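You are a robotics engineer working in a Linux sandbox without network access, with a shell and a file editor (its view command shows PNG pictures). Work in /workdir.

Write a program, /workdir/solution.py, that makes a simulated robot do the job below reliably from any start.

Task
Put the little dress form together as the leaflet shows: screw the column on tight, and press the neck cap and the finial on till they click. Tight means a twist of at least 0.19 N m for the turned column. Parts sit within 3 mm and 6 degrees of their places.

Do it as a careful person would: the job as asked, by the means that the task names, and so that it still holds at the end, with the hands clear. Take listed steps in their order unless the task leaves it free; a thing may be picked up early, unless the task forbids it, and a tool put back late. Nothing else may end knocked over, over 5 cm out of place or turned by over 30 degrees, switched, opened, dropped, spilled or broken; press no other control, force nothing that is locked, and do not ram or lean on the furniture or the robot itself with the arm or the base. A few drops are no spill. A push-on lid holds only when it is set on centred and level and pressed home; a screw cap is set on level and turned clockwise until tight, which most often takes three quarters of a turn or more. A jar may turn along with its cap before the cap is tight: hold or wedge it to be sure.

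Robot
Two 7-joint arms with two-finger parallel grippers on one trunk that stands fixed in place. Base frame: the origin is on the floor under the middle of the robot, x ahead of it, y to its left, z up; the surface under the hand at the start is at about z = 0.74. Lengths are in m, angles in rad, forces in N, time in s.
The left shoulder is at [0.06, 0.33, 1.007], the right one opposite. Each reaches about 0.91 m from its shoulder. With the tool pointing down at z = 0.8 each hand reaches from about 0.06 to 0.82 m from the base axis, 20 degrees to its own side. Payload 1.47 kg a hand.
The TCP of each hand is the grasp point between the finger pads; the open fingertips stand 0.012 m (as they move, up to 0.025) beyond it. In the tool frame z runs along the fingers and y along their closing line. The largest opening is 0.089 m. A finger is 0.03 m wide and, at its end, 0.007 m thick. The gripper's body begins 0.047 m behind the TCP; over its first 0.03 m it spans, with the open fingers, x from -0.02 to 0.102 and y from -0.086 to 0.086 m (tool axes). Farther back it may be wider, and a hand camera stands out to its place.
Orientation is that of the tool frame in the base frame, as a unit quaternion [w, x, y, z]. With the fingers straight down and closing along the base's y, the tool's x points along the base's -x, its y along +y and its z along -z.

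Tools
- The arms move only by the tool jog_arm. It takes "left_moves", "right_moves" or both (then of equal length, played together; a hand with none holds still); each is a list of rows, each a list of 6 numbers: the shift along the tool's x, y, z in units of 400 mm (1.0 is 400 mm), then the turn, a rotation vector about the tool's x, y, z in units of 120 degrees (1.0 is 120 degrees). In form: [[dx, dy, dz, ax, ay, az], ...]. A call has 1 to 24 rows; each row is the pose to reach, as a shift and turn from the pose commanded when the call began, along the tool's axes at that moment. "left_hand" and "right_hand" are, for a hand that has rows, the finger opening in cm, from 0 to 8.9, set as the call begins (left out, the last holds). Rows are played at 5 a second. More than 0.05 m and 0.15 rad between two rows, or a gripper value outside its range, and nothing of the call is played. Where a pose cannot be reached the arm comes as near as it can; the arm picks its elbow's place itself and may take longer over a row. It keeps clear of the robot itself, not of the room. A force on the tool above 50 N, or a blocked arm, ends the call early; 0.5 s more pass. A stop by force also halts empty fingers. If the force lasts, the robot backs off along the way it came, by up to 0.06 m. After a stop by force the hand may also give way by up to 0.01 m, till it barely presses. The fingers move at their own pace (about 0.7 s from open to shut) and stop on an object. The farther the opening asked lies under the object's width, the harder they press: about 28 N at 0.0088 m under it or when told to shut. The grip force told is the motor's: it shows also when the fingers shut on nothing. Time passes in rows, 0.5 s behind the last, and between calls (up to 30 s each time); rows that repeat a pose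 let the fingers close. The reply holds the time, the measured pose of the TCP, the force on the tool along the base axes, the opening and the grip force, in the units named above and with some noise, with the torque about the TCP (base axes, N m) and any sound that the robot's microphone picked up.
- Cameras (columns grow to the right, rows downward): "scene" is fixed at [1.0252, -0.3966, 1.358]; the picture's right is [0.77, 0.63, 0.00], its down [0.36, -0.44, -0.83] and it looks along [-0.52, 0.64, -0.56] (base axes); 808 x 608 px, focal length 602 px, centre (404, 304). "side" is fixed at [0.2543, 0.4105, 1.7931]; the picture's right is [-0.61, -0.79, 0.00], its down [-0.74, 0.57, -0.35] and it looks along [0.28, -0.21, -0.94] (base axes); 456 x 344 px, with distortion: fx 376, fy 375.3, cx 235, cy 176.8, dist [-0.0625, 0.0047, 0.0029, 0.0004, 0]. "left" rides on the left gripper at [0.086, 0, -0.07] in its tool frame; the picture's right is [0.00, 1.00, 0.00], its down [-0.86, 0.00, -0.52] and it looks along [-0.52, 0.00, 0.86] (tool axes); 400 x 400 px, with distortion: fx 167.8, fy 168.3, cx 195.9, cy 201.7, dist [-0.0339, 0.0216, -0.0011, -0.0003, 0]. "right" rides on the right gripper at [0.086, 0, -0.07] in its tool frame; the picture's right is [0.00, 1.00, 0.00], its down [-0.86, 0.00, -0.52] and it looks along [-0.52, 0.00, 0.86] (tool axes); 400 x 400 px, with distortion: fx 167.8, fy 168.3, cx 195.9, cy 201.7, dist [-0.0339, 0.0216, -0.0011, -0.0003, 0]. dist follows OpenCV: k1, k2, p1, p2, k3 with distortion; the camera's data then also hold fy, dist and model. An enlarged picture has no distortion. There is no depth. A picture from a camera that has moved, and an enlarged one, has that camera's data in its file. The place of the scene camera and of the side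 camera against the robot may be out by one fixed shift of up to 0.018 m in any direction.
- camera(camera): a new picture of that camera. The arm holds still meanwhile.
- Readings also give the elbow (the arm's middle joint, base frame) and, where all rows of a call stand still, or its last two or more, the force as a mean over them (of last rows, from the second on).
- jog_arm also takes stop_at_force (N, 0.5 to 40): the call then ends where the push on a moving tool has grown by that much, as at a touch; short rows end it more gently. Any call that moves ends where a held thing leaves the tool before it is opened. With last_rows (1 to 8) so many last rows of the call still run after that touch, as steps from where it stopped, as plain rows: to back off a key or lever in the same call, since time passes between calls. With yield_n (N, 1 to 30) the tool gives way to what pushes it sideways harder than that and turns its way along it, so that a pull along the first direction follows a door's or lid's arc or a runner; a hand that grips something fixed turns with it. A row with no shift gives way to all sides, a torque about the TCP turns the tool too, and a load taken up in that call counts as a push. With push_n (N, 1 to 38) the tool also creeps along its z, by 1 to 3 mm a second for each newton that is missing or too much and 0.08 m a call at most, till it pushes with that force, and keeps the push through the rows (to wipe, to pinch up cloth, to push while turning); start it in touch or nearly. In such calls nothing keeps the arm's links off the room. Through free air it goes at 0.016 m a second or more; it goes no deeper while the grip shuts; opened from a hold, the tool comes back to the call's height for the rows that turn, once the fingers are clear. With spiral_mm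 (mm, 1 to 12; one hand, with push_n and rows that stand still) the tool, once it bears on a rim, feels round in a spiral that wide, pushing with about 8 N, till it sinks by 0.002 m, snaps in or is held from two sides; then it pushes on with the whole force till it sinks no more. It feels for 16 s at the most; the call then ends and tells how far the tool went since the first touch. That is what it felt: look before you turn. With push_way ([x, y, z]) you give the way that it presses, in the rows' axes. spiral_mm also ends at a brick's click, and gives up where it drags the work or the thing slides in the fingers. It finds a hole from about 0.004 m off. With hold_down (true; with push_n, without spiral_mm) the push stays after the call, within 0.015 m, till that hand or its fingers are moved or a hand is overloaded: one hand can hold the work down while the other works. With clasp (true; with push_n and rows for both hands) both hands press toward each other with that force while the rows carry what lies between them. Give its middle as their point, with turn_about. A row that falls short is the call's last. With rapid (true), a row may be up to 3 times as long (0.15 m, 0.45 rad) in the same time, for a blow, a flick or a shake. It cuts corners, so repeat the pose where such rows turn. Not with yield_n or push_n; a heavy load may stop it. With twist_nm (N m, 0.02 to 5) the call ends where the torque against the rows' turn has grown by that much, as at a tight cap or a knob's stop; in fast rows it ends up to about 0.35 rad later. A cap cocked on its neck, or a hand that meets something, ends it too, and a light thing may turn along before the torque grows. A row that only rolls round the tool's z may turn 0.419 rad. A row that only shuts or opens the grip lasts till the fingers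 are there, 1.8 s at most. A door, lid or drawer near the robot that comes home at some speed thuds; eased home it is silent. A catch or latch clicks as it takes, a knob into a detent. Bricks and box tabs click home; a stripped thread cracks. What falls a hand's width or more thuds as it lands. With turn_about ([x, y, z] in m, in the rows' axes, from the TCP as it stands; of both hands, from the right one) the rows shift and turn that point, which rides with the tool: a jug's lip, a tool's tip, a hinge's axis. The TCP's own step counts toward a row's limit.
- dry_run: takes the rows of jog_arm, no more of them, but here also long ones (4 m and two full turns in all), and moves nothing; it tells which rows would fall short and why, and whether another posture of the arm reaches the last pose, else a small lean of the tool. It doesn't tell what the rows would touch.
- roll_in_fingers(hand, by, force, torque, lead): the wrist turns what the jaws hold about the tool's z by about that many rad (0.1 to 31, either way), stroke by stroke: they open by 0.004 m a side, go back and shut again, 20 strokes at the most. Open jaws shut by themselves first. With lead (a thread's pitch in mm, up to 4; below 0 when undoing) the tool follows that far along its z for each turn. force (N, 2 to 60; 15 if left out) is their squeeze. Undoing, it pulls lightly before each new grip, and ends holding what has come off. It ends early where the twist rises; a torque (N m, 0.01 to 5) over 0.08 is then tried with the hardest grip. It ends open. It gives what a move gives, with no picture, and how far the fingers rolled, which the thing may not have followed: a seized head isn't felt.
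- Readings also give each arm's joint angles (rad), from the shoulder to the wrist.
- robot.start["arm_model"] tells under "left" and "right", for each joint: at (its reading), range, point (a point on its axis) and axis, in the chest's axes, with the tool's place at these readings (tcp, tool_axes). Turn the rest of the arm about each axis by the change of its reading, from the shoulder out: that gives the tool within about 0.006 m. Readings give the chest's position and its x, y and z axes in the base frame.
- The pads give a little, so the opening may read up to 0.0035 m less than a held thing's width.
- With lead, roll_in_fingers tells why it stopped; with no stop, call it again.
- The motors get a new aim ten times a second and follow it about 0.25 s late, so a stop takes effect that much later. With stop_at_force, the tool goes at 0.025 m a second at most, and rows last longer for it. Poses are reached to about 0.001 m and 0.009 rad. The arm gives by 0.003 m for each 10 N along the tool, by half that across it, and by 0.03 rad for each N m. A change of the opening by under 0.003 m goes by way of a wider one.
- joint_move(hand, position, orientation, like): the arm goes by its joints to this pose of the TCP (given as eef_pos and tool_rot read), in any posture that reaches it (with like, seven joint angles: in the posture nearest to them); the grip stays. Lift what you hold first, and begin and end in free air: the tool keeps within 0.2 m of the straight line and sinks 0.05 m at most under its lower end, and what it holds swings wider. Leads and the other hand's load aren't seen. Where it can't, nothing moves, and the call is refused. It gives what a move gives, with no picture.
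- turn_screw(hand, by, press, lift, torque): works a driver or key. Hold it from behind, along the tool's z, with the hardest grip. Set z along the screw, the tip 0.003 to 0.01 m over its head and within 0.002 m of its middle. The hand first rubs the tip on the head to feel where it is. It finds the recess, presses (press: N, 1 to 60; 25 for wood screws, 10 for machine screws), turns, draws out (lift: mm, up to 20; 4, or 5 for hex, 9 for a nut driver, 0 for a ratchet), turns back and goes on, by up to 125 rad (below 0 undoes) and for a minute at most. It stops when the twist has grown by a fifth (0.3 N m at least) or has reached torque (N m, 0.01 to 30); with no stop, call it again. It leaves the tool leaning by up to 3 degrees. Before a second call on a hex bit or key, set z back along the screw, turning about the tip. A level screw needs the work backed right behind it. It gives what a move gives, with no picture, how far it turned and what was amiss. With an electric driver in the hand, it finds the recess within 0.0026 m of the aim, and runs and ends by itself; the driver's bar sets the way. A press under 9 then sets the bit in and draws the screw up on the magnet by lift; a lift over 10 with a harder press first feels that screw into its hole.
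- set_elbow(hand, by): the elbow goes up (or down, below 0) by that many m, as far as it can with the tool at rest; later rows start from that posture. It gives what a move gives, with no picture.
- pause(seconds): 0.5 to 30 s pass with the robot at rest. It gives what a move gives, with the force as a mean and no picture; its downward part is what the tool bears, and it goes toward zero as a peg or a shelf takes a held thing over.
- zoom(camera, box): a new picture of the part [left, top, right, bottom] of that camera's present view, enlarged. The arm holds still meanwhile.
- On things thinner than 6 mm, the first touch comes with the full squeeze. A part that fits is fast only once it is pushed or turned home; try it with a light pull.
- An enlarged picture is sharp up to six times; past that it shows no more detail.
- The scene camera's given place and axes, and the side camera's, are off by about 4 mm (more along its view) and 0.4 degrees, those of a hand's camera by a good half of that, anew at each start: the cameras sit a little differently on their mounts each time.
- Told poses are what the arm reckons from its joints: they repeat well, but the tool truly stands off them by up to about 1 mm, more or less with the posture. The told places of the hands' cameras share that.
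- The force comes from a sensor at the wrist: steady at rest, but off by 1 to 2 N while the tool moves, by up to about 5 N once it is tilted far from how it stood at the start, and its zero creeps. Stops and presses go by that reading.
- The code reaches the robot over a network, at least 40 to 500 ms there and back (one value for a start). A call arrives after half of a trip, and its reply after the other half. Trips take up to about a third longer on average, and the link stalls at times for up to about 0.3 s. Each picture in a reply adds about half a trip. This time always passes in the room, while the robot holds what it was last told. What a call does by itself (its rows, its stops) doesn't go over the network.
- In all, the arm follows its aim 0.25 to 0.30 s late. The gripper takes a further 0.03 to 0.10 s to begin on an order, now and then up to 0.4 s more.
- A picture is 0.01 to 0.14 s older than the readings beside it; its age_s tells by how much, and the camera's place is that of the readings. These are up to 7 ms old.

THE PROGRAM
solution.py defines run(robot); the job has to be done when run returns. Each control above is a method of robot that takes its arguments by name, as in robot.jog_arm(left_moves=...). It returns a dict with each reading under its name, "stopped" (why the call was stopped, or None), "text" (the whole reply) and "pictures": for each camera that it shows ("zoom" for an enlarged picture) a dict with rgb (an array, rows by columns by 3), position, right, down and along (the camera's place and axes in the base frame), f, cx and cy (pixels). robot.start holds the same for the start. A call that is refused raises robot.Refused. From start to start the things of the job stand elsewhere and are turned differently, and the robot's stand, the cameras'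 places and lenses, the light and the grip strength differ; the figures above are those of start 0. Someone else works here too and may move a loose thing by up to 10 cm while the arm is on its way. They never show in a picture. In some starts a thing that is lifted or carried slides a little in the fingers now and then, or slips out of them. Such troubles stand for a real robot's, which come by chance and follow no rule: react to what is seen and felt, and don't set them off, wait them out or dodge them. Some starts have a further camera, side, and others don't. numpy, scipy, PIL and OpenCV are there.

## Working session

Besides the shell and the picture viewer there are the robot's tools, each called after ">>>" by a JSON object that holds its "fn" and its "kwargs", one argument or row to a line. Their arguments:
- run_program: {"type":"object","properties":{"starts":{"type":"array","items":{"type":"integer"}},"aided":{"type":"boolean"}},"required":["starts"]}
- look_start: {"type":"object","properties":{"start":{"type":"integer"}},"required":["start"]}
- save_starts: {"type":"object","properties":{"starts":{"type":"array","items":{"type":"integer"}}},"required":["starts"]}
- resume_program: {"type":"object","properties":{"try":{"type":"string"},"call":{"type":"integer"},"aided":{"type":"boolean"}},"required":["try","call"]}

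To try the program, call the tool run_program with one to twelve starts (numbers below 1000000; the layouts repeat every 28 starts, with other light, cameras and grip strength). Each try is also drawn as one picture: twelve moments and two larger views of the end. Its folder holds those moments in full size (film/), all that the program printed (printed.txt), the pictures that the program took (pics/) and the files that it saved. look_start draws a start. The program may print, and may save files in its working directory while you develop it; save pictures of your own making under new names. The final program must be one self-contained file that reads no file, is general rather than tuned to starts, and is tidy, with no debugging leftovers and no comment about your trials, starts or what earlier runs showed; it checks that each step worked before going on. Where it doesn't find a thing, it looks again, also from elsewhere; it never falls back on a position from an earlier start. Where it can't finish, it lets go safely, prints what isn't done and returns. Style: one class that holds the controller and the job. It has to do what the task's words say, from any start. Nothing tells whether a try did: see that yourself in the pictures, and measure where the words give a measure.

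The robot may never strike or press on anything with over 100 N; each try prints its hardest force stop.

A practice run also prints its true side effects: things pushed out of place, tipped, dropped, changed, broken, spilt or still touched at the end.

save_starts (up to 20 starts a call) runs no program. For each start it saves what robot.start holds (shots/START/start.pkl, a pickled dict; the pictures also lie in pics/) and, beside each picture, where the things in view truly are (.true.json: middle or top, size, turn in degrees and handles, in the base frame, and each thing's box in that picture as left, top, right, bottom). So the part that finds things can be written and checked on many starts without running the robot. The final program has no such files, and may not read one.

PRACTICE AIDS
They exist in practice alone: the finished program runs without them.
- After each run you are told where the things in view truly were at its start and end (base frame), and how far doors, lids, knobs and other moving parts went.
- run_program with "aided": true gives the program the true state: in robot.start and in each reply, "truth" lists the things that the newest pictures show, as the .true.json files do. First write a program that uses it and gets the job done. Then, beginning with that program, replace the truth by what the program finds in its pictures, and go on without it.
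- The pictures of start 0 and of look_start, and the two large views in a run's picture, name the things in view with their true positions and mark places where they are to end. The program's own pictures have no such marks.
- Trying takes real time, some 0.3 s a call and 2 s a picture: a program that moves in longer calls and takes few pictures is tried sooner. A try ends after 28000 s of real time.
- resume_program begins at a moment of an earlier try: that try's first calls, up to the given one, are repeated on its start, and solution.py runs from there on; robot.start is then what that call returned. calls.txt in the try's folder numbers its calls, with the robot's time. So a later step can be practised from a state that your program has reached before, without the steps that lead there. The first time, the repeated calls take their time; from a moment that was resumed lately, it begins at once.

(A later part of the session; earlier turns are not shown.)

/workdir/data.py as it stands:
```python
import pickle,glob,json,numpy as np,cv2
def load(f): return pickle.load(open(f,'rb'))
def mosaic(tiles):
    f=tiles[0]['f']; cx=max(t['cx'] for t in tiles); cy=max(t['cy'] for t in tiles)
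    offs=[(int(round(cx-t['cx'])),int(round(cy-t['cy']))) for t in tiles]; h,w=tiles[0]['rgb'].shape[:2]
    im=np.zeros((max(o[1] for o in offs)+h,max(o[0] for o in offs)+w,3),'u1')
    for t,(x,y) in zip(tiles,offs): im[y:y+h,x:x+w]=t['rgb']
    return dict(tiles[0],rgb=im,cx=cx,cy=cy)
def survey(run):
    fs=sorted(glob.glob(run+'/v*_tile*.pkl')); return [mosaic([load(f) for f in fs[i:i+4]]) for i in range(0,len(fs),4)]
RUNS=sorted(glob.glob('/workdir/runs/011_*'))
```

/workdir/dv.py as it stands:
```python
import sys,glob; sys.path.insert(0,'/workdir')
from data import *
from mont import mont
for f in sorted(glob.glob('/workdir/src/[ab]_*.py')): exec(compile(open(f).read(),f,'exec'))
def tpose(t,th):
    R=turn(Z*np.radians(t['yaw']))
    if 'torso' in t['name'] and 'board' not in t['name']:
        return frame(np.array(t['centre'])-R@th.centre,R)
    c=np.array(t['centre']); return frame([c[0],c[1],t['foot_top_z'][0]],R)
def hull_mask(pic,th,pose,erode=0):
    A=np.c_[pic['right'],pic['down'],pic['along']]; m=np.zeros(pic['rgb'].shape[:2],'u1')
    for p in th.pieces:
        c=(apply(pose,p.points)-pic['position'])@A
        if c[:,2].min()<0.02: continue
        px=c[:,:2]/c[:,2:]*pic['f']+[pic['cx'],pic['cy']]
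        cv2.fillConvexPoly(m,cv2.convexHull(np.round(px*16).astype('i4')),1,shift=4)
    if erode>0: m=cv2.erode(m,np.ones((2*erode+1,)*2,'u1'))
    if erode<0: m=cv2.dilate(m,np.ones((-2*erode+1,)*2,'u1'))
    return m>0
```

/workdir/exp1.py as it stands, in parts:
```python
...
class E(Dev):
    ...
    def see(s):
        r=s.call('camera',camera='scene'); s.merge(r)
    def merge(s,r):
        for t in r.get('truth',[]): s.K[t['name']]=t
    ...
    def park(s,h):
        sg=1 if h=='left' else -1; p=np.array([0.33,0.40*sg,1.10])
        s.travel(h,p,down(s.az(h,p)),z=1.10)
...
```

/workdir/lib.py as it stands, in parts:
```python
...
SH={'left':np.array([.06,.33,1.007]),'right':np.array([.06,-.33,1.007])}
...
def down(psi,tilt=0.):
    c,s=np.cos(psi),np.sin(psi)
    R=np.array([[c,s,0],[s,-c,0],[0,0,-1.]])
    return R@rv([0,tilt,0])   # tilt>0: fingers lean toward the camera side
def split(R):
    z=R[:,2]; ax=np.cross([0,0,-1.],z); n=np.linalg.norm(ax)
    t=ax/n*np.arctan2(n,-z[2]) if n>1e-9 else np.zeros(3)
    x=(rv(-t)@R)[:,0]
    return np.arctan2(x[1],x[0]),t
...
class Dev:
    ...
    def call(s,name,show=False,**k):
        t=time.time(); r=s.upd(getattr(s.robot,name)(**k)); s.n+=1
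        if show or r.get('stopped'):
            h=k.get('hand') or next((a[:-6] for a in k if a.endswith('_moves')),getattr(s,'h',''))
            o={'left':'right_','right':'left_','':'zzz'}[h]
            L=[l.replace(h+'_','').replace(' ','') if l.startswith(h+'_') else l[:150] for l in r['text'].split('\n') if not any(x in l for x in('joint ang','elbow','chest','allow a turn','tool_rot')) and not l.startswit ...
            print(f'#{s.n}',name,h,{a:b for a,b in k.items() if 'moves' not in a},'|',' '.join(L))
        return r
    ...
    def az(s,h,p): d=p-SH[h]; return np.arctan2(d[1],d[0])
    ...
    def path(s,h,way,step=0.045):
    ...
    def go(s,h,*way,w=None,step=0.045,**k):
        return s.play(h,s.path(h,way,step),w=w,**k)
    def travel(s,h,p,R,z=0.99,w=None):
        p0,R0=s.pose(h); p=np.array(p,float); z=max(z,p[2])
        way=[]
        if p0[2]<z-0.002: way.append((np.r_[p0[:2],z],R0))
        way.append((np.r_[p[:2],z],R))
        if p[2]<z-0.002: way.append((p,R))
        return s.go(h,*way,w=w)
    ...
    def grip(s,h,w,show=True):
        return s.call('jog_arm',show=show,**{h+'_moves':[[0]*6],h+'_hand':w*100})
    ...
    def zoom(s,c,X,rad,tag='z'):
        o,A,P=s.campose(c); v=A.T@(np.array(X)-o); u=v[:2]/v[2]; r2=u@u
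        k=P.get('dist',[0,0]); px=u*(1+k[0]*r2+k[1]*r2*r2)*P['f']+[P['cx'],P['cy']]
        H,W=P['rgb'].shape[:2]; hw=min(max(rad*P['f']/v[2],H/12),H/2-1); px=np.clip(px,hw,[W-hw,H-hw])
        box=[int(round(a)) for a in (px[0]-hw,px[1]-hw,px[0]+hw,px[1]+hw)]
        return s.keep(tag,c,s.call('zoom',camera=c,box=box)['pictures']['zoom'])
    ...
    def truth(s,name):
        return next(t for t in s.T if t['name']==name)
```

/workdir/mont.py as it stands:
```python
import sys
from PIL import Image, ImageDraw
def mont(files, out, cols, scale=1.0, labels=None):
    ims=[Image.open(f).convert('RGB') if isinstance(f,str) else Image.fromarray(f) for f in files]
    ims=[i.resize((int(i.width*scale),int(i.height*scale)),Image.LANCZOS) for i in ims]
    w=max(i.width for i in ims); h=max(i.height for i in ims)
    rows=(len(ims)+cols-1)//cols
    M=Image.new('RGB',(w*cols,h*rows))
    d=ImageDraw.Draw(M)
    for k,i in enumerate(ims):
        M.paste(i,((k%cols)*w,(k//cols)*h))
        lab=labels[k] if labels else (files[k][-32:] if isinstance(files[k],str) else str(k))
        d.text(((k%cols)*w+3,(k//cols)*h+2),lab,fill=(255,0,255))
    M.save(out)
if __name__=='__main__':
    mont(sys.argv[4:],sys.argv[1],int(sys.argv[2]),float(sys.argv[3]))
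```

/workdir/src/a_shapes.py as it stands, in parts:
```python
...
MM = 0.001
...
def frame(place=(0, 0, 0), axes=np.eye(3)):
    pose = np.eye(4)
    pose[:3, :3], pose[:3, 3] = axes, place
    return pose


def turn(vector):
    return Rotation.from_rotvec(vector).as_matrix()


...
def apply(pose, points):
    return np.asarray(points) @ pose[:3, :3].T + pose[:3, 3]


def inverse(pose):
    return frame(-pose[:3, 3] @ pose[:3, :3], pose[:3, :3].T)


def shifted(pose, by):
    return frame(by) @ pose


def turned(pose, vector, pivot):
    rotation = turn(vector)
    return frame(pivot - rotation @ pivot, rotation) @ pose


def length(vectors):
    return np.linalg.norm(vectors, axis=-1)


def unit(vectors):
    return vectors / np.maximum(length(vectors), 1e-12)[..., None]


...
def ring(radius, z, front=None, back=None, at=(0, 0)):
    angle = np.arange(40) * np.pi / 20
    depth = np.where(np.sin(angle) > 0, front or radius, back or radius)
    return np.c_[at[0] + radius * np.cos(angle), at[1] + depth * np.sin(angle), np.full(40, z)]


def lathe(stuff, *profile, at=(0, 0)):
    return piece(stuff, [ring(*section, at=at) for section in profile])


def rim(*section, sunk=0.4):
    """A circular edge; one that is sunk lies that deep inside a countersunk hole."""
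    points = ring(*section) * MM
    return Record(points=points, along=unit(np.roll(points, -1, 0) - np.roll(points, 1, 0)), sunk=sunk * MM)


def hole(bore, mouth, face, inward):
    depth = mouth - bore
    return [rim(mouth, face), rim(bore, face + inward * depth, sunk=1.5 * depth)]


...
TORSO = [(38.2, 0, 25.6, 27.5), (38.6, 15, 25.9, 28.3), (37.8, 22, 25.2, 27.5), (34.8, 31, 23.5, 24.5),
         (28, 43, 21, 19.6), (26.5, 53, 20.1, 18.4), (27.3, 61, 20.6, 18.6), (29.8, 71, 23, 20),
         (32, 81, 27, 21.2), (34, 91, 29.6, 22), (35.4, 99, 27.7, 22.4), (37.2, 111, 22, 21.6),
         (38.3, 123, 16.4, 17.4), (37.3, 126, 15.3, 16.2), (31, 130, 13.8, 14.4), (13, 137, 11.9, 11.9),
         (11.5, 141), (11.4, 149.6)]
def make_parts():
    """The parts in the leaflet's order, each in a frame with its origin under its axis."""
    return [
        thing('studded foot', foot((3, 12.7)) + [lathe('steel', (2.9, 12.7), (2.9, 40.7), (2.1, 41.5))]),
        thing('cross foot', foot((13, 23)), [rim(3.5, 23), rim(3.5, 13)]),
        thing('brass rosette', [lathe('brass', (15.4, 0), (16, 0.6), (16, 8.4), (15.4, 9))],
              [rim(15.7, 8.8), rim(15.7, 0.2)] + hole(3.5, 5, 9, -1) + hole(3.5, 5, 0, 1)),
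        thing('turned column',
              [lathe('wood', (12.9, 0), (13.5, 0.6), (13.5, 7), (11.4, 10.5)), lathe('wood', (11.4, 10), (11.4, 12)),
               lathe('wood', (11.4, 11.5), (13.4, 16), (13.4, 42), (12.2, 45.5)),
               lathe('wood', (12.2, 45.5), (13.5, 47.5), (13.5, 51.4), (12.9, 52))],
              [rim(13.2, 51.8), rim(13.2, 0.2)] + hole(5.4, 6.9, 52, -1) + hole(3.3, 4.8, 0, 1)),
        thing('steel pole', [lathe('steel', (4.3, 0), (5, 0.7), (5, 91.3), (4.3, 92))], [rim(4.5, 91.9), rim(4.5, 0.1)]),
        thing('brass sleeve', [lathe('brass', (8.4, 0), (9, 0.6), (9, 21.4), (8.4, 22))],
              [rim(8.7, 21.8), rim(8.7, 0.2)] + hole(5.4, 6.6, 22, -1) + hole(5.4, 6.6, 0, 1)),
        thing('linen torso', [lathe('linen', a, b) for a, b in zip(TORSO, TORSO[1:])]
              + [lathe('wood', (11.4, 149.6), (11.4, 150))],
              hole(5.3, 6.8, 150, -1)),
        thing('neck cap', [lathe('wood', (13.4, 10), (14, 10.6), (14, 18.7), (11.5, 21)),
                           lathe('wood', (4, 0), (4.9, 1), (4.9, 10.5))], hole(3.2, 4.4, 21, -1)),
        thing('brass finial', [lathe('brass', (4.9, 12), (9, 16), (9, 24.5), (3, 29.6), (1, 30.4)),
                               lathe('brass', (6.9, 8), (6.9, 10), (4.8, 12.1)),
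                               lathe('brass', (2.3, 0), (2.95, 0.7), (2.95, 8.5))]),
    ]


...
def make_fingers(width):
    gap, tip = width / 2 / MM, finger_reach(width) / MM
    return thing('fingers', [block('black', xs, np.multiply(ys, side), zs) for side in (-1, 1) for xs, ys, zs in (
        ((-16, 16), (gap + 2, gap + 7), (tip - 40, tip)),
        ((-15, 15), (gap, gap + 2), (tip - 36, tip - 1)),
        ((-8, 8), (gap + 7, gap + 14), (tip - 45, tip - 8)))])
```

View /workdir/tmp/a.png

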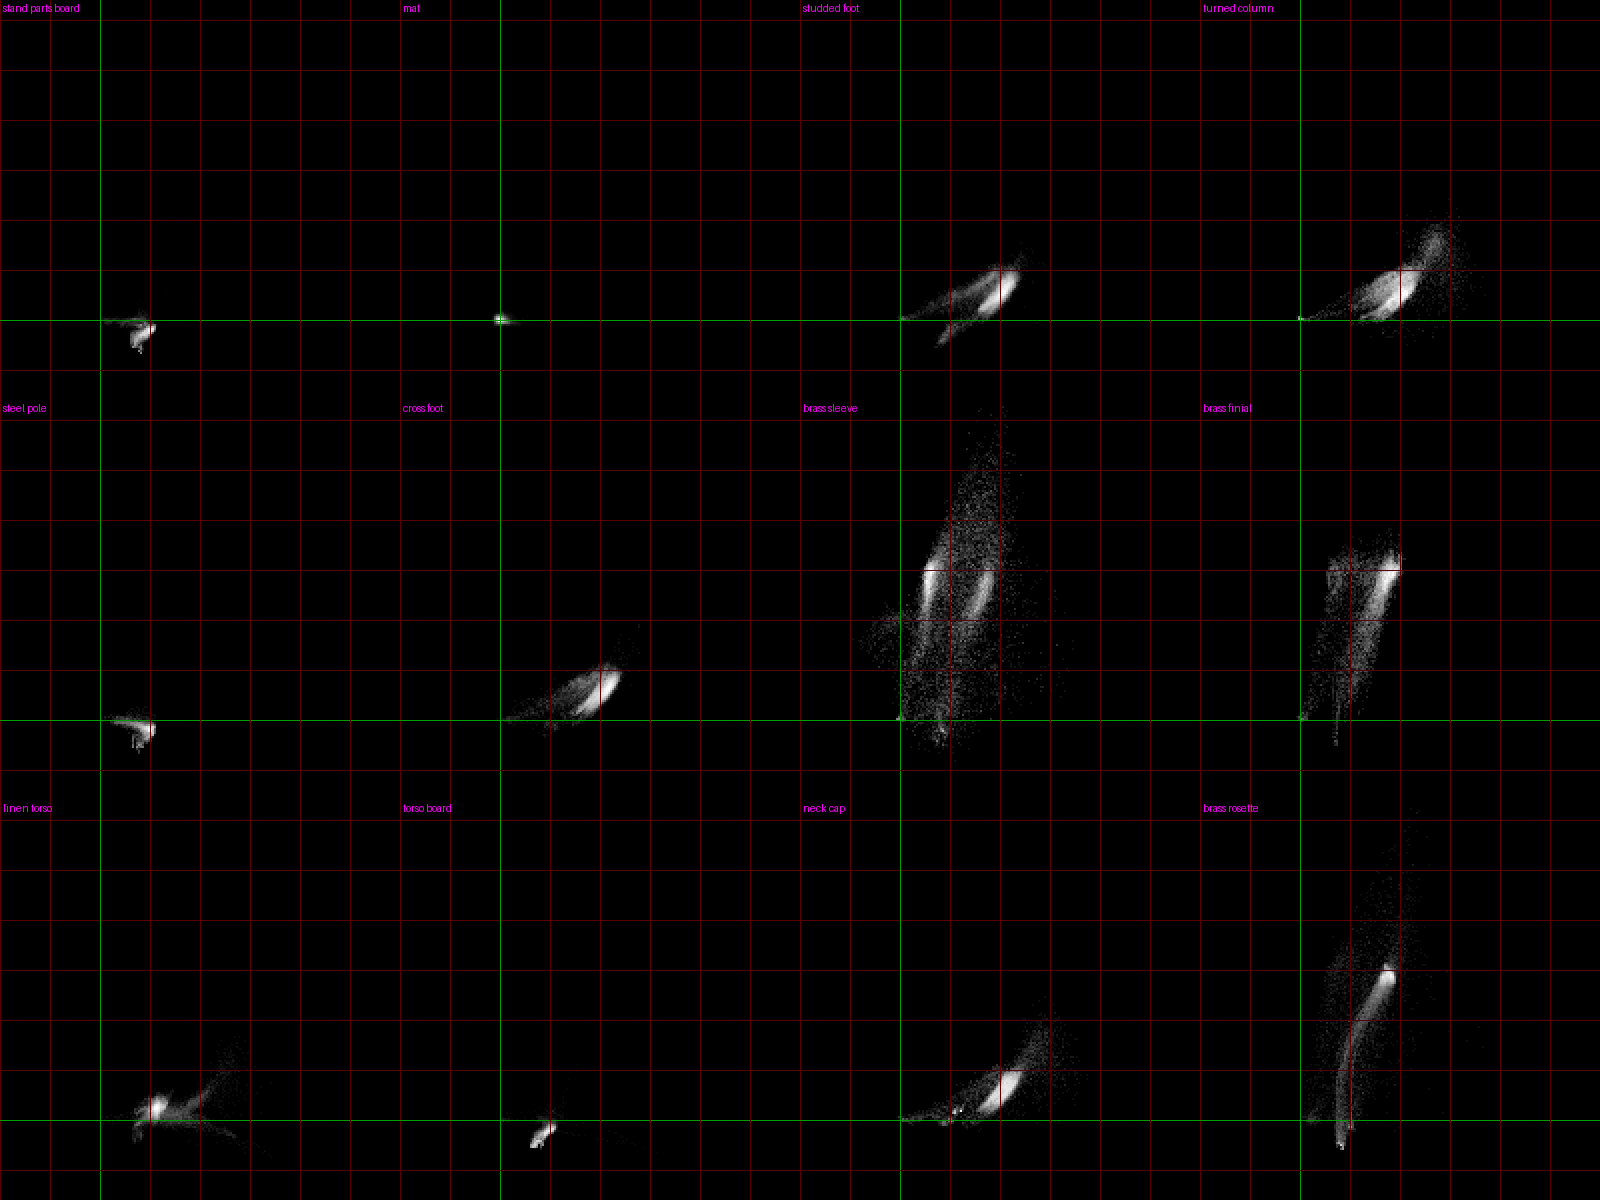

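```bash
cd /workdir && cat > src/b_vision.py <<'EOF'


# ---------------------------------------------------------------- pictures

# Where each material lies in log (red / green, blue / green), reckoned from the mat's own tint.
TINTS = {
    'mat': [((0, 0), (0.03, 0))],
    'white': [((0.16, 0.13), (0.25, 0.05))],
    'linen': [((0.24, -0.04), (0.33, -0.1))],
    'wood': [((0.39, -0.03), (0.7, -0.4)), ((0.34, -0.16), (0.52, -0.24))],
    'brass': [((0.06, -0.28), (0.25, -1.3)), ((0.17, -0.26), (0.35, -1.3)), ((0.27, -0.28), (0.55, -1.1))],
}


def tint_of(rgb):
    level = np.log(cv2.GaussianBlur(rgb, (0, 0), 0.8) + 8)
    return level[..., (0, 2)] - level[..., 1:2]


def mat_tint(rgb):
    tint = tint_of(rgb.astype(np.float32))
    return np.median(tint[(tint[..., 0] < -0.08) & (tint[..., 1] > -0.35)], axis=0)


def make_view(picture, mat):
    rgb = picture['rgb'].astype(np.float32)
    tint = tint_of(rgb) - mat
    gaps = {}
    for stuff, stretches in TINTS.items():
        gaps[stuff] = np.inf
        for start, end in np.float32(stretches):
            share = np.clip((tint - start) @ (end - start) / length(end - start) ** 2, 0, 1)
            gaps[stuff] = np.minimum(gaps[stuff], ((tint - start - share[..., None] * (end - start)) ** 2).sum(-1))
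    nearest = np.min(list(gaps.values()), axis=0)
    odds = {stuff: np.exp((nearest - gap) / 0.003) for stuff, gap in gaps.items()}
    total = sum(odds.values())
    like = {stuff: odd / total for stuff, odd in odds.items()}
    smooth = cv2.GaussianBlur(rgb, (0, 0), 0.8)
    grey = smooth.mean(-1)
    light = np.percentile(grey[::4, ::4], 85)
    glare = np.clip((smooth.min(-1) - 195) / 35, 0, 1)
    like['black'] = like['white'] * np.clip(4 - 7 * grey / light, 0, 1)
    like['white'] = np.maximum(like['white'] - like['black'], glare * (1 - like['mat']))
    like['linen'] = np.maximum(like['linen'], 0.6 * glare)
    like['brass'] = np.maximum(like['brass'], 0.4 * glare)
    like['steel'] = np.full_like(grey, 0.7)
    tones = np.dstack([grey, 2 * (smooth[..., 0] - smooth[..., 1]), smooth[..., 0] + smooth[..., 1] - 2 * smooth[..., 2]])
    return Record(rgb=picture['rgb'], eye=np.array(picture['position']), f=picture['f'],
                  axes=np.c_[picture['right'], picture['down'], picture['along']],
                  middle=np.array([picture['cx'], picture['cy']]), size=np.array(grey.shape[::-1]),
                  like=like, tones=tones / light, hand=[])


def project(view, points):
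    local = (points - view.eye) @ view.axes
    return local[..., :2] / np.maximum(local[..., 2:], 1e-3) * view.f + view.middle


def in_picture(view, pixels, margin=2):
    return ((pixels > margin) & (pixels < view.size - 1 - margin)).all(-1)


def on_level(view, pixels, height):
    """Where the rays of these pixels meet a level plane."""
    pixels = np.asarray(pixels, float)
    rays = np.concatenate([(pixels - view.middle) / view.f, np.ones_like(pixels[..., :1])], -1) @ view.axes.T
    return view.eye + rays * (height - view.eye[2]) / np.minimum(rays[..., 2:], -1e-3)


def sample(image, pixels):
    return cv2.remap(image, pixels.astype(np.float32), None, cv2.INTER_LINEAR, borderMode=cv2.BORDER_REPLICATE)


def silhouette(polygons, corner, size, scale=1.0):
    mask = np.zeros(tuple(size[::-1]), np.uint8)
    for polygon in polygons:
        fixed = np.clip(np.round((polygon - corner) * scale * 16), -1e6, 1e6).astype(np.int32)
        cv2.fillConvexPoly(mask, cv2.convexHull(fixed), 1, shift=4)
    return mask


def covered(view, things):
    polygons = [project(view, apply(t.pose, p.points)) for t in things for p in t.pieces]
    return silhouette(polygons, 0, view.size)


def hidden(eye, points, things):
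    """Which of the points one of the things hides from the eye."""
    blocked = np.zeros(len(points), bool)
    for item in things:
        back = inverse(item.pose)
        start, rays = apply(back, eye), (points - eye) @ item.pose[:3, :3]
        near = np.flatnonzero(length(np.cross(unit(rays), item.centre - start)) < item.radius)
        for part in item.pieces if len(near) else ():
            rate = rays[near] @ part.planes[:, :3].T + 1e-12
            meet = -(part.planes[:, :3] @ start + part.planes[:, 3]) / rate
            enter = np.where(rate < 0, meet, 0).max(1)
            blocked[near] |= enter < np.where(rate > 0, meet, 1).min(1)
    return blocked


def posed(item, pose):
    return Record(**{**vars(item), 'pose': pose})


def edges_of(item, view, others):
    """Points on the outline and rims of a thing that a view should show."""
    corners = [apply(item.pose, p.points) for p in item.pieces]
    pixels = [project(view, c) for c in corners]
    spacing = max(0.6 * MM, item.radius / 40)
    stuffs = [p.stuff for p in item.pieces]
    low = np.maximum(np.vstack(pixels).min(0) - 4, 0)
    size = (np.minimum(np.vstack(pixels).max(0) + 4, view.size) - low).astype(int)
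    if size.min() < 4:
        return None
    masks = {stuff: silhouette([p for p, s in zip(pixels, stuffs) if s == stuff], low, size) for stuff in set(stuffs)}
    found = []
    for points, flat, stuff in zip(corners, pixels, stuffs):
        loop = points[cv2.convexHull(flat.astype(np.float32), returnPoints=False)[:, 0]]
        sides = np.roll(loop, -1, 0) - loop
        spans = length(np.cross(sides, unit(loop - view.eye)))
        ends = np.cumsum(spans)
        at = np.arange(spacing / 2, ends[-1], spacing)
        side = np.searchsorted(ends, at)
        spots = loop[side] + sides[side] * (1 - (ends[side] - at) / spans[side])[:, None]
        out = unit(np.cross(sides[side], spots - view.eye))
        beside = spots + out * (1.8 * length(spots - view.eye) / view.f)[:, None]
        free = sample(masks[stuff], (project(view, beside) - low)[None])[0] == 0
        found.append((spots[free], out[free], stuff, 2 * MM))
    for edge in item.rims:
        every = max(1, round(spacing / length(edge.points[1] - edge.points[0])))
        spots = apply(item.pose, edge.points[::every])
        found.append((spots, unit(np.cross(edge.along[::every] @ item.pose[:3, :3].T, spots - view.eye)), '', edge.sunk))
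    spots, out = (np.vstack([f[k] for f in found]) for k in (0, 1))
    stuff, sunk = (np.concatenate([np.full(len(f[0]), f[k]) for f in found]) for k in (2, 3))
    keep = np.flatnonzero(in_picture(view, project(view, spots)))
    probes = spots - unit(spots - view.eye) * sunk[:, None] + out * (0.3 * MM * (stuff != ''))[:, None]
    own = keep[stuff[keep] != item.stuff]
    keep = np.setdiff1d(keep, own[hidden(view.eye, probes[own], [item])])
    whole = len(keep)
    keep = keep[~hidden(view.eye, probes[keep] + out[keep] * 0.5 * MM, [*others, *view.hand])]
    if len(keep) < 8:
        return None
    return Record(spots=spots[keep], out=out[keep], stuff=stuff[keep], spacing=spacing, share=len(keep) / whole)


def find_edges(view, edges, reach):
    """Across each expected edge: where the picture has edges, and how well they suit."""
    pixel = np.median(length(edges.spots - view.eye)) / view.f
    count = int(reach / pixel) + 5
    offsets = np.arange(-count, count + 1) * pixel
    centre = project(view, edges.spots)
    across = project(view, edges.spots + edges.out * pixel) - centre
    lines = centre[:, None] + across[:, None] * np.arange(-count, count + 1)[:, None]
    aside = unit(across[:, None, ::-1] * [1, -1]) * 1.5
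    profile = sum(sample(view.tones, lines + k * aside) for k in (-1, 0, 1)) / 3
    slope = length(np.gradient(profile, axis=1))
    before, after = np.roll(slope, 1, 1), np.roll(slope, -1, 1)
    place = offsets + pixel * np.clip((after - before) / (4 * slope - 2 * before - 2 * after + 1e-9), -0.5, 0.5)
    worth = (slope > before) & (slope >= after) & in_picture(view, lines)
    worth = worth * slope ** 2 / (slope ** 2 + 0.03 ** 2)
    worth[:, :4] = worth[:, -4:] = 0
    for stuff in set(edges.stuff):
        rows = edges.stuff == stuff
        if stuff:
            like = cv2.blur(sample(view.like[stuff], lines[rows]), (3, 1))
            inside, outside = np.roll(like, 3, 1), np.roll(like, -3, 1)
            worth[rows] *= 1 if stuff == 'steel' else 0.1 + inside * (0.9 - 0.6 * outside)
        else:
            worth[rows] *= 0.7
    return place, worth, pixel


def leeway(shift, twist, axes=np.eye(3)):
    """How firmly a pose is known, from its spreads along and about the given axes."""
    both = np.kron(np.eye(2), axes[:3, :3])
    spreads = np.r_[np.broadcast_to(shift, 3) * MM, np.broadcast_to(twist, 3) * DEG]
    return both @ np.diag(spreads ** -2.0) @ both.T


def fit(item, pose, views, firmness, others=(), reach=4 * MM, slack=0.25 * MM, pivot=None):
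    """Move a model from a first guess till its edges lie on those in the views."""
    pivot = item.centre if pivot is None else pivot
    moved, result = np.zeros(6), Record(pose=pose, score=0.0, seen=0.0)
    for span in (reach, max(reach / 2.5, 2 * slack), 2 * slack):
        centre, rows = apply(pose, pivot), []
        for view in views:
            edges = edges_of(posed(item, pose), view, others)
            if edges:
                place, worth, pixel = find_edges(view, edges, 1.5 * span)
                lever = np.c_[edges.out, np.cross(edges.spots - centre, edges.out)]
                rows.append((lever, place, worth, np.hypot(slack, 0.6 * pixel), edges))
        if not rows:
            return Record(pose=pose, score=0.0, seen=0.0)
        step = np.zeros(6)
        for width in span * np.array([0.7, 0.6, 0.5, 0.4, 0.3]):
            matrix, pull, support = firmness.copy(), -firmness @ moved, []
            for lever, place, worth, noise, edges in rows:
                weights = worth * np.exp(-0.5 * ((place - (lever @ step)[:, None]) / max(width, 1.5 * noise)) ** 2)
                best = np.arange(len(place)), weights.argmax(1)
                support.append(weights[best])
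                weighed = lever.T * weights[best] * min(1, edges.spacing / (8 * MM)) / noise ** 2
                matrix, pull = matrix + weighed @ lever, pull + weighed @ place[best]
            step = np.linalg.solve(matrix, pull)
        pose, moved = shifted(turned(pose, step[3:], centre), step[:3]), moved + step
        result = Record(pose=pose, score=np.concatenate(support).mean(), seen=max(row[4].share for row in rows),
                        strain=np.sqrt(moved @ firmness @ moved), support=support, edges=[row[4] for row in rows])
    return result
EOF
cat >> dv.py <<'EOF'
def overlay(view,items,others=(),scale=2,crop=None):
    im=cv2.resize(view.rgb,None,fx=scale,fy=scale,interpolation=cv2.INTER_CUBIC).copy(); allp=[]
    for it in items:
        e=edges_of(it,view,others)
        if e is None: continue
        px=project(view,e.spots); allp.append(px)
        pl,w,pixel=find_edges(view,e,0.001); s=(w*np.exp(-0.5*(pl/(1.5*np.hypot(0.00025,0.6*pixel)))**2)).max(1)
        for p,k,q in zip(px,e.stuff,s):
            cv2.circle(im,tuple(np.round(((p+0.5)*scale-0.5)*16).astype(int)),12,(0,0,255) if q>0.3 else (255,0,0),-1,cv2.LINE_AA,4)
    if crop and allp:
        a=np.vstack(allp); c=(a.min(0)+a.max(0))/2*scale; r=(np.ptp(a,axis=0).max()/2*1.15+5)*scale
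        M=np.array([[crop/2/r,0,crop/2-c[0]*crop/2/r],[0,crop/2/r,crop/2-c[1]*crop/2/r]]); im=cv2.warpAffine(im,M,(crop,crop),flags=cv2.INTER_LINEAR)
    elif crop: im=cv2.resize(im,(crop,crop))
    return im
def tag(th): return th.name.split()[0][:3]+th.name.split()[1][:3]
def tool(st,h):
    q=st[h+'_tool_rot']; return frame(st[h+'_eef_pos'],Rotation.from_quat([q[1],q[2],q[3],q[0]]).as_matrix())
_m={}
def matof(r,h):
    if (r,h) not in _m:
        f=r+'/start.pkl'
        if not glob.glob(f): f='/workdir/runs/006_start11/start.pkl'
        _m[r,h]=mat_tint(load(f)['pictures'][h]['rgb'])
    return _m[r,h]
def getview(f):
    d=load(f); r=f.rsplit('/',1)[0]; v=make_view(d,matof(r,d['cam'])); v.d=d; h=d['cam']
    if h in('left','right'): v.tool=tool(d['st'],h); v.w=d['st'][h+'_grip_width']; v.hand=[posed(make_fingers(v.w),v.tool)]
    return v
def tilt(T): return np.degrees(np.arccos(np.clip(T[2,2],-1,1)))
EOF
cat > t1.py <<'EOF'
from dv import *
import time
P=make_parts(); ims=[];L=[]
for r in RUNS[int(sys.argv[1]):int(sys.argv[2])]:
    T=json.load(open(r+'/truth.json'))
    for th in P:
        t=T[th.name]; f=sorted(glob.glob(r+f'/v*near_{tag(th)}*'))[0]; t0=time.time(); v=getview(f); t1=time.time()
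        p0=tpose(t,th); res=fit(th,p0,[v],leeway(4,(3,3,5)),reach=0.005)
        print(r[-7:],tag(th),((res.pose[:3,3]-p0[:3,3])*1000).round(1),round(tilt(res.pose),1),round(res.score,2),round(t1-t0,3),round(time.time()-t1,3))
        ims.append(overlay(v,[posed(th,res.pose)],crop=380,scale=3)); L.append(f'{res.score:.2f}')
mont(ims,'tmp/a.png',5,1,L)
EOF
python3 t1.py 4 6
```

```text
start34 stufoo [-1.   0.4 -1.5] 8.4 0.41 0.054 0.01
start34 crofoo [ 1.5 -1.  -2.2] 4.0 0.87 0.038 0.01
start34 braros [ 1.2 -2.  -0.8] 3.2 0.64 0.039 0.011
start34 turcol [-0.2 -1.9 -2.5] 1.5 0.57 0.037 0.016
start34 stepol [-1.2 -0.9 -0.1] 1.1 0.62 0.037 0.008
start34 brasle [ 1.7  0.9 -2.1] 0.2 0.66 0.038 0.01
start34 lintor [1.  0.5 4.2] 0.7 0.34 0.035 0.02
start34 neccap [ 1.7  0.3 -0.8] 0.2 0.82 0.036 0.011
start34 brafin [ 3.2  1.2 -3.2] 1.3 0.59 0.037 0.006
start35 stufoo [-0.2 -2.6  3.4] 0.6 0.93 0.041 0.009
start35 crofoo [ 1.3 -3.1  2.1] 1.1 0.51 0.036 0.009
start35 braros [0.8 0.6 2.8] 0.2 0.74 0.041 0.013
start35 turcol [ 0.9 -3.5 -3. ] 1.3 0.62 0.037 0.015
start35 stepol [ 0.8 -3.2  0.4] 0.5 0.7 0.043 0.005
start35 brasle [ 0.4 -3.5  0.5] 0.0 0.66 0.036 0.01
start35 lintor [ 3.8 -5.6  5. ] 0.4 0.39 0.036 0.02
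start35 neccap [ 0.2 -3.3 -0.1] 0.2 0.68 0.036 0.009
start35 brafin [ 2.1  0.5 -0. ] 1.9 0.88 0.037 0.009
```

View /workdir/tmp/a.png

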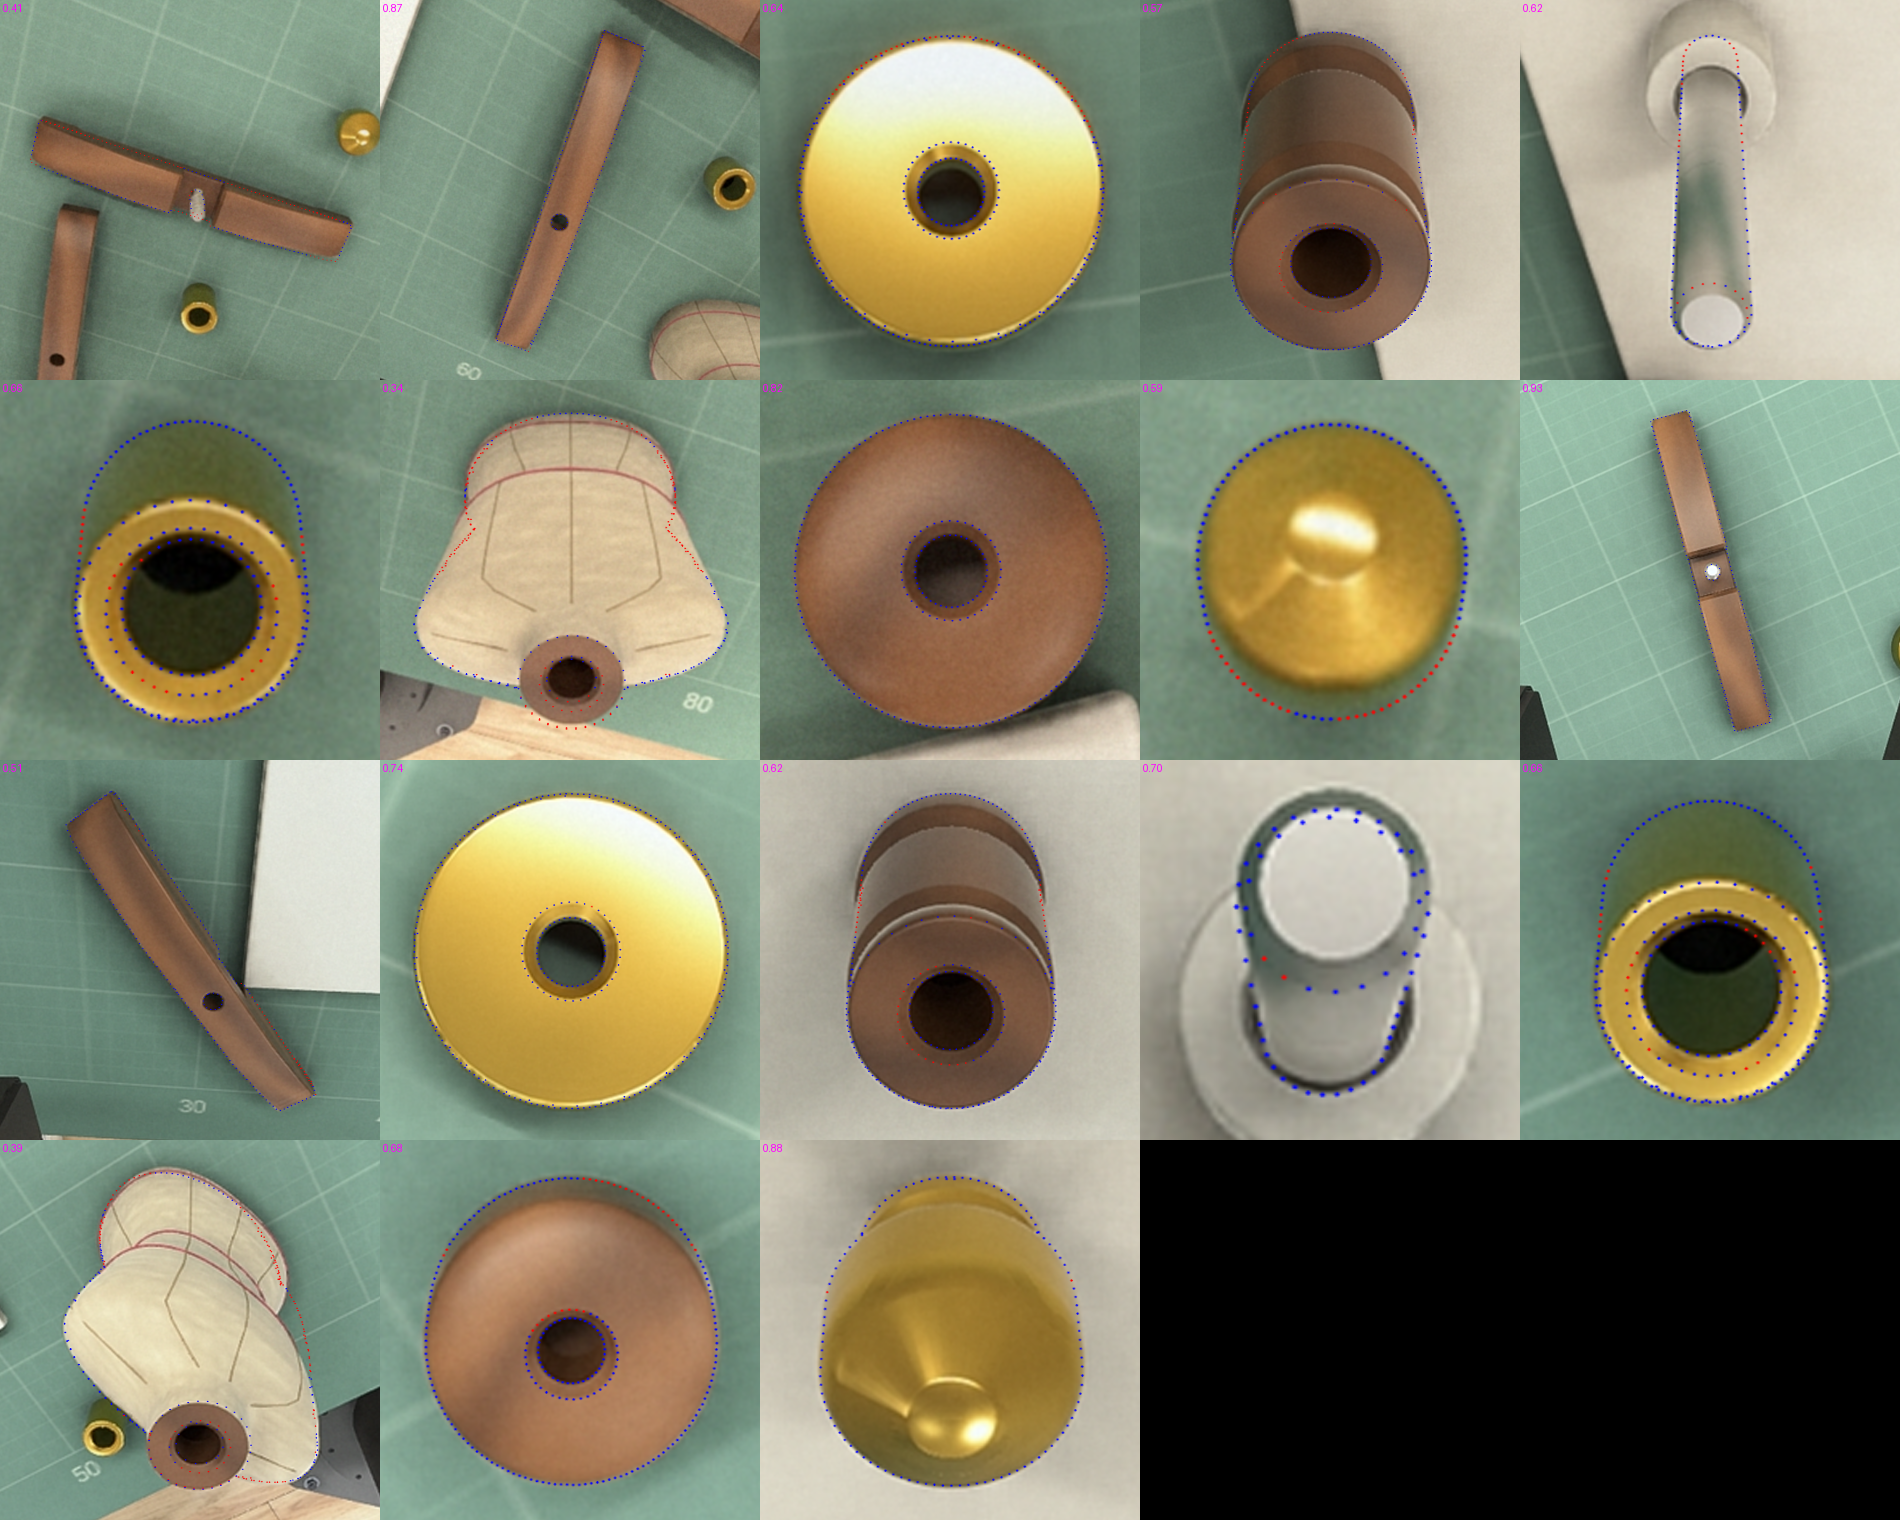

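```bash
cd /workdir && python3 - <<'EOF'
import re
a=open('src/a_shapes.py').read()
a=a.replace('''def rim(*section, sunk=0.4):
    """A circular edge; one that is sunk lies that deep inside a countersunk hole."""
    points = ring(*section) * MM
    return Record(points=points, along=unit(np.roll(points, -1, 0) - np.roll(points, 1, 0)), sunk=sunk * MM)
''','''def rim(*section, sunk=0.4, kind='rim'):
    """A line round the axis that shows in pictures; it may lie a little sunk under the surface."""
    points = ring(*section) * MM
    return Record(points=points, along=unit(np.roll(points, -1, 0) - np.roll(points, 1, 0)), sunk=sunk * MM, kind=kind)
''')
a=a.replace("hole(5.3, 6.8, 150, -1)),","hole(5.3, 6.8, 150, -1) + [rim(*TORSO[k], sunk=1.5, kind='band') for k in (1, 5, 9)]),")
a=a.replace("lathe('brass', (2.3, 0), (2.95, 0.7), (2.95, 8.5))]),","lathe('brass', (2.3, 0), (2.95, 0.7), (2.95, 8.5))], [rim(3, 29.6)]),")
open('src/a_shapes.py','w').write(a)
b=open('src/b_vision.py').read()
b=b.replace("spots - view.eye)), '', edge.sunk))","spots - view.eye)), edge.kind, edge.sunk))")
b=b.replace(" + out * (0.3 * MM * (stuff != ''))[:, None]"," + out * (0.3 * MM * np.isin(stuff, stuffs))[:, None]")
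b=b.replace("""    slope = length(np.gradient(profile, axis=1))
""","""    slope = length(np.gradient(profile, axis=1))
    bands = edges.stuff == 'band'
    red = profile[bands, :, 1] - 0.7 * profile[bands, :, 2]
    half = int(0.7 * MM / pixel) + 2
    slope[bands] = 0.5 * np.maximum(red - (np.roll(red, half, 1) + np.roll(red, -half, 1)) / 2, 0)
""")
b=b.replace("""        if stuff:
            like =""","""        if stuff in view.like:
            like =""")
b=b.replace("""            worth[rows] *= 1 if stuff == 'steel' else 0.1 + inside * (0.9 - 0.6 * outside)
        else:
            worth[rows] *= 0.7
""","""            worth[rows] *= 0.1 + inside * (0.9 - 0.6 * outside)
""")
b=b.replace("    like['steel'] = np.full_like(grey, 0.7)\n","")
b=b.replace("strain=np.sqrt(moved @ firmness @ moved), support=support, edges=[row[4] for row in rows])","strain=np.sqrt(moved @ firmness @ moved))")
open('src/b_vision.py','w').write(b)
EOF
cat >> dv.py <<'EOF'
def residuals(th,pose,v,others=(),reach=0.0012):
    e=edges_of(posed(th,pose),v,others)
    if e is None: return None
    pl,w,pixel=find_edges(v,e,reach); ww=w*np.exp(-0.5*(pl/reach)**2); b=np.arange(len(pl)),ww.argmax(1)
    loc=apply(inverse(pose),e.spots); out=e.out@pose[:3,:3]
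    return Record(loc=loc*1000,out=out,res=pl[b]*1000,w=ww[b],stuff=e.stuff)
def correct(v,c):
    """c: shift and turn in the tool frame"""
    R=v.tool[:3,:3]; v.eye=v.eye+R@c[:3]; v.axes=turn(R@c[3:])@v.axes; return v
def bestfit(th,p0,v,firm,others=(),flips=(0,),reach=0.005):
    rs=[fit(th,turned(p0,Z*k*np.pi,apply(p0,[0,0,0])),[v],firm,others,reach=reach) for k in flips]
    r=max(rs,key=lambda r:r.score); return fit(th,r.pose,[v],firm,others,reach=0.002)
EOF
cat > t2.py <<'EOF'
# camera corrections of each run and hand from the truth
from dv import *
P=make_parts(); C={}
for r in RUNS:
    T=json.load(open(r+'/truth.json')); V=[getview(f) for f in sorted(glob.glob(r+'/v*_tile*')+glob.glob(r+'/v*_near*'))]
    for h in('left','right'):
        c=np.zeros(6)
        for it in range(3):
            A=[];b=[]
            for v0 in V:
                if v0.d['cam']!=h: continue
                v=correct(Record(**vars(v0)),c)
                for th in P:
                    t=T[th.name]
                    if t['tilt']>1 or th.name in('steel pole','linen torso') or ('near' in v.d['tag'] and tag(th) not in v.d['tag']): continue
                    p0=tpose(t,th)
                    if not in_picture(v,project(v,apply(p0,th.points))).all(): continue
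                    res=fit(th,p0,[v],leeway((4,4,0.3),(0.1,0.1,2)),reach=0.005 if it<2 else 0.003)
                    if res.score<0.4: continue
                    X0=apply(p0,th.centre); d=apply(res.pose,th.centre)-X0; ray=unit(X0-v.eye); R=v.tool[:3,:3]
                    for n in (unit(np.cross(ray,X+0.3*Y)),unit(np.cross(ray,np.cross(ray,X+0.3*Y)))):
                        A.append(np.r_[n@R,np.cross(X0-v.eye,n)@R]); b.append(-n@d)
            A=np.array(A);b=np.array(b);w=np.ones(len(b))
            for _ in range(5):
                dc=np.linalg.solve((A.T*w)@A/0.0005**2+leeway(4,0.4),(A.T*w)@b/0.0005**2-leeway(4,0.4)@c); w=1/(1+((b-A@dc)/0.0008)**2)
            c=c+dc
        C[r,h]=c; print(r[-7:],h,len(b),(c[:3]*1000).round(1),np.degrees(c[3:]).round(2),'rms',(np.median(abs(b-A@dc))*1480).round(2))
pickle.dump(C,open('tmp/cams.pkl','wb'))
EOF
python3 t2.py
```

```text
_start0 left 36 [ 5.9 -0.2 -4.4] [ 0.06 -0.32 -0.03] rms 0.62
_start0 right 14 [ 0.7  1.4 -0.1] [-0.2  -0.27  0.16] rms 0.19
start10 left 10 [1.7 1.3 2.1] [ 0.09 -0.24 -0.17] rms 0.07
start10 right 40 [ 0.7  0.  -2.9] [-0.12 -0.1   0.05] rms 0.33
_start2 left 6 [-1.5  0.2  1.6] [ 0.02 -0.32  0.21] rms 0.62
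_start2 right 40 [ 2.3 -0.7 -2.5] [ 0.07 -0.26 -0.12] rms 0.4
start29 left 34 [ 0.2 -1.3  1. ] [-0.15  0.18 -0.21] rms 0.58
start29 right 28 [ 0.2 -2.8  3.8] [-0.21 -0.56  0.13] rms 0.56
start34 left 12 [-1.7 -0.4  1. ] [0.14 0.1  0.19] rms 0.35
start34 right 36 [-0.7 -2.  -0.7] [-0.28 -0.3  -0.19] rms 0.29
start35 left 34 [-3.4 -3.   1.6] [-0.18  0.22  0.07] rms 0.64
start35 right 16 [-1.5 -0.1  1.3] [ 0.03 -0.16  0.1 ] rms 0.43
start37 left 26 [-1.2  0.   3. ] [ 0.02  0.66 -0.19] rms 0.47
start37 right 24 [-0.5  1.8 -0.9] [-0.21 -0.24 -0.08] rms 0.29
_start4 left 16 [-2.5  0.7  2.8] [-0.08  0.35 -0.  ] rms 0.48
_start4 right 16 [-1.  -0.8 -0.7] [-0.1   0.16  0.3 ] rms 0.2
start40 left 20 [ 0.5 -1.2  1. ] [-0.03 -0.11  0.02] rms 0.22
start40 right 40 [-2.  -2.6  2.7] [-0.1  -0.01 -0.17] rms 0.25
start41 left 38 [ 0.8  3.2 -3.6] [ 0.35 -0.36  0.03] rms 0.61
start41 right 16 [ 0.1 -1.6  2.8] [ 0.17 -0.15 -0.18] rms 0.41
_start5 left 34 [-0.5  1.3  2.3] [0.15 0.15 0.25] rms 0.54
_start5 right 20 [ 2.7 -0.2 -1. ] [-0.02 -0.32 -0.09] rms 0.37
_start8 left 16 [ 0.5  1.3 -0.9] [ 0.21 -0.28 -0.11] rms 0.21
_start8 right 28 [0.1 5.1 1.1] [-0.09 -0.52 -0.04] rms 0.31
```

```bash
cd /workdir && cat > solution.py <<'EOF'
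import sys; sys.path.insert(0,'/workdir')
from exp1 import *
def run(robot):
    d=E(robot); d.K={}; d.merge(robot.start); pickle.dump(robot.start,open('start.pkl','wb'))
    for h in SH: d.park(h)
    d.see()
    for h,sg in (('left',1),('right',-1)):
        d.go(h,(np.array([0.55,0.22*sg,1.06]),down(0,0.7)))
        for w in (0.07,0.05,0.03,0.012):
            d.grip(h,w,show=False); d.call('jog_arm',**{h+'_moves':[[0]*6]}); p,R=d.pose(h); d.zoom(h,p+R@[0.008,0,0.012],w/2+0.02,'fing')
        d.grip(h,0.089,show=False)
        C=lambda n:np.array(d.K[n]['centre']); D=lambda a,b:np.linalg.norm((a-b)[:2])
        ok=[n for n in ('studded foot','cross foot','neck cap','turned column','brass rosette','brass sleeve') if n in d.K and d.K[n]['tilt']==0 and D(C(n),SH[h])<0.62 and C(n)[0]<0.62 and D(C(n),C('linen torso'))>0.19 and D(C(n),C('steel pole'))>0.16]
        if ok:
            n=ok[0]; c=C(n); az=d.az(h,c); tg='cal_'+n.split()[0][:3]+n.split()[1][:3]; z=max(d.K[n]['foot_top_z'][1]+0.03,0.815)
            first=True
            for off,dz,psis in ((0,0,(-2.35,-0.78,0.78,2.35)),(0.086,0.03,(1.57,-1.57)),(0.0,0.2,(-1.57,1.57))):
                for psi in psis:
                    R=down(az+psi); p=np.r_[c[:2],z+dz]-off*R[:,0]
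                    if off and (D(p,C('linen torso'))<0.14 or D(p,SH[h])>0.68): continue
                    if first: d.travel(h,p,R,z=1.0); first=False
                    else: d.go(h,(p,R))
                    d.zoom(h,c,min(max(d.K[n]['size'])*0.6+0.01,0.085),tg)
        p,R=d.pose(h); d.go(h,(np.r_[p[:2],1.05],R)); d.park(h)
    json.dump(d.K,open('truth.json','w'))
EOF
```

```text
(no output)
```

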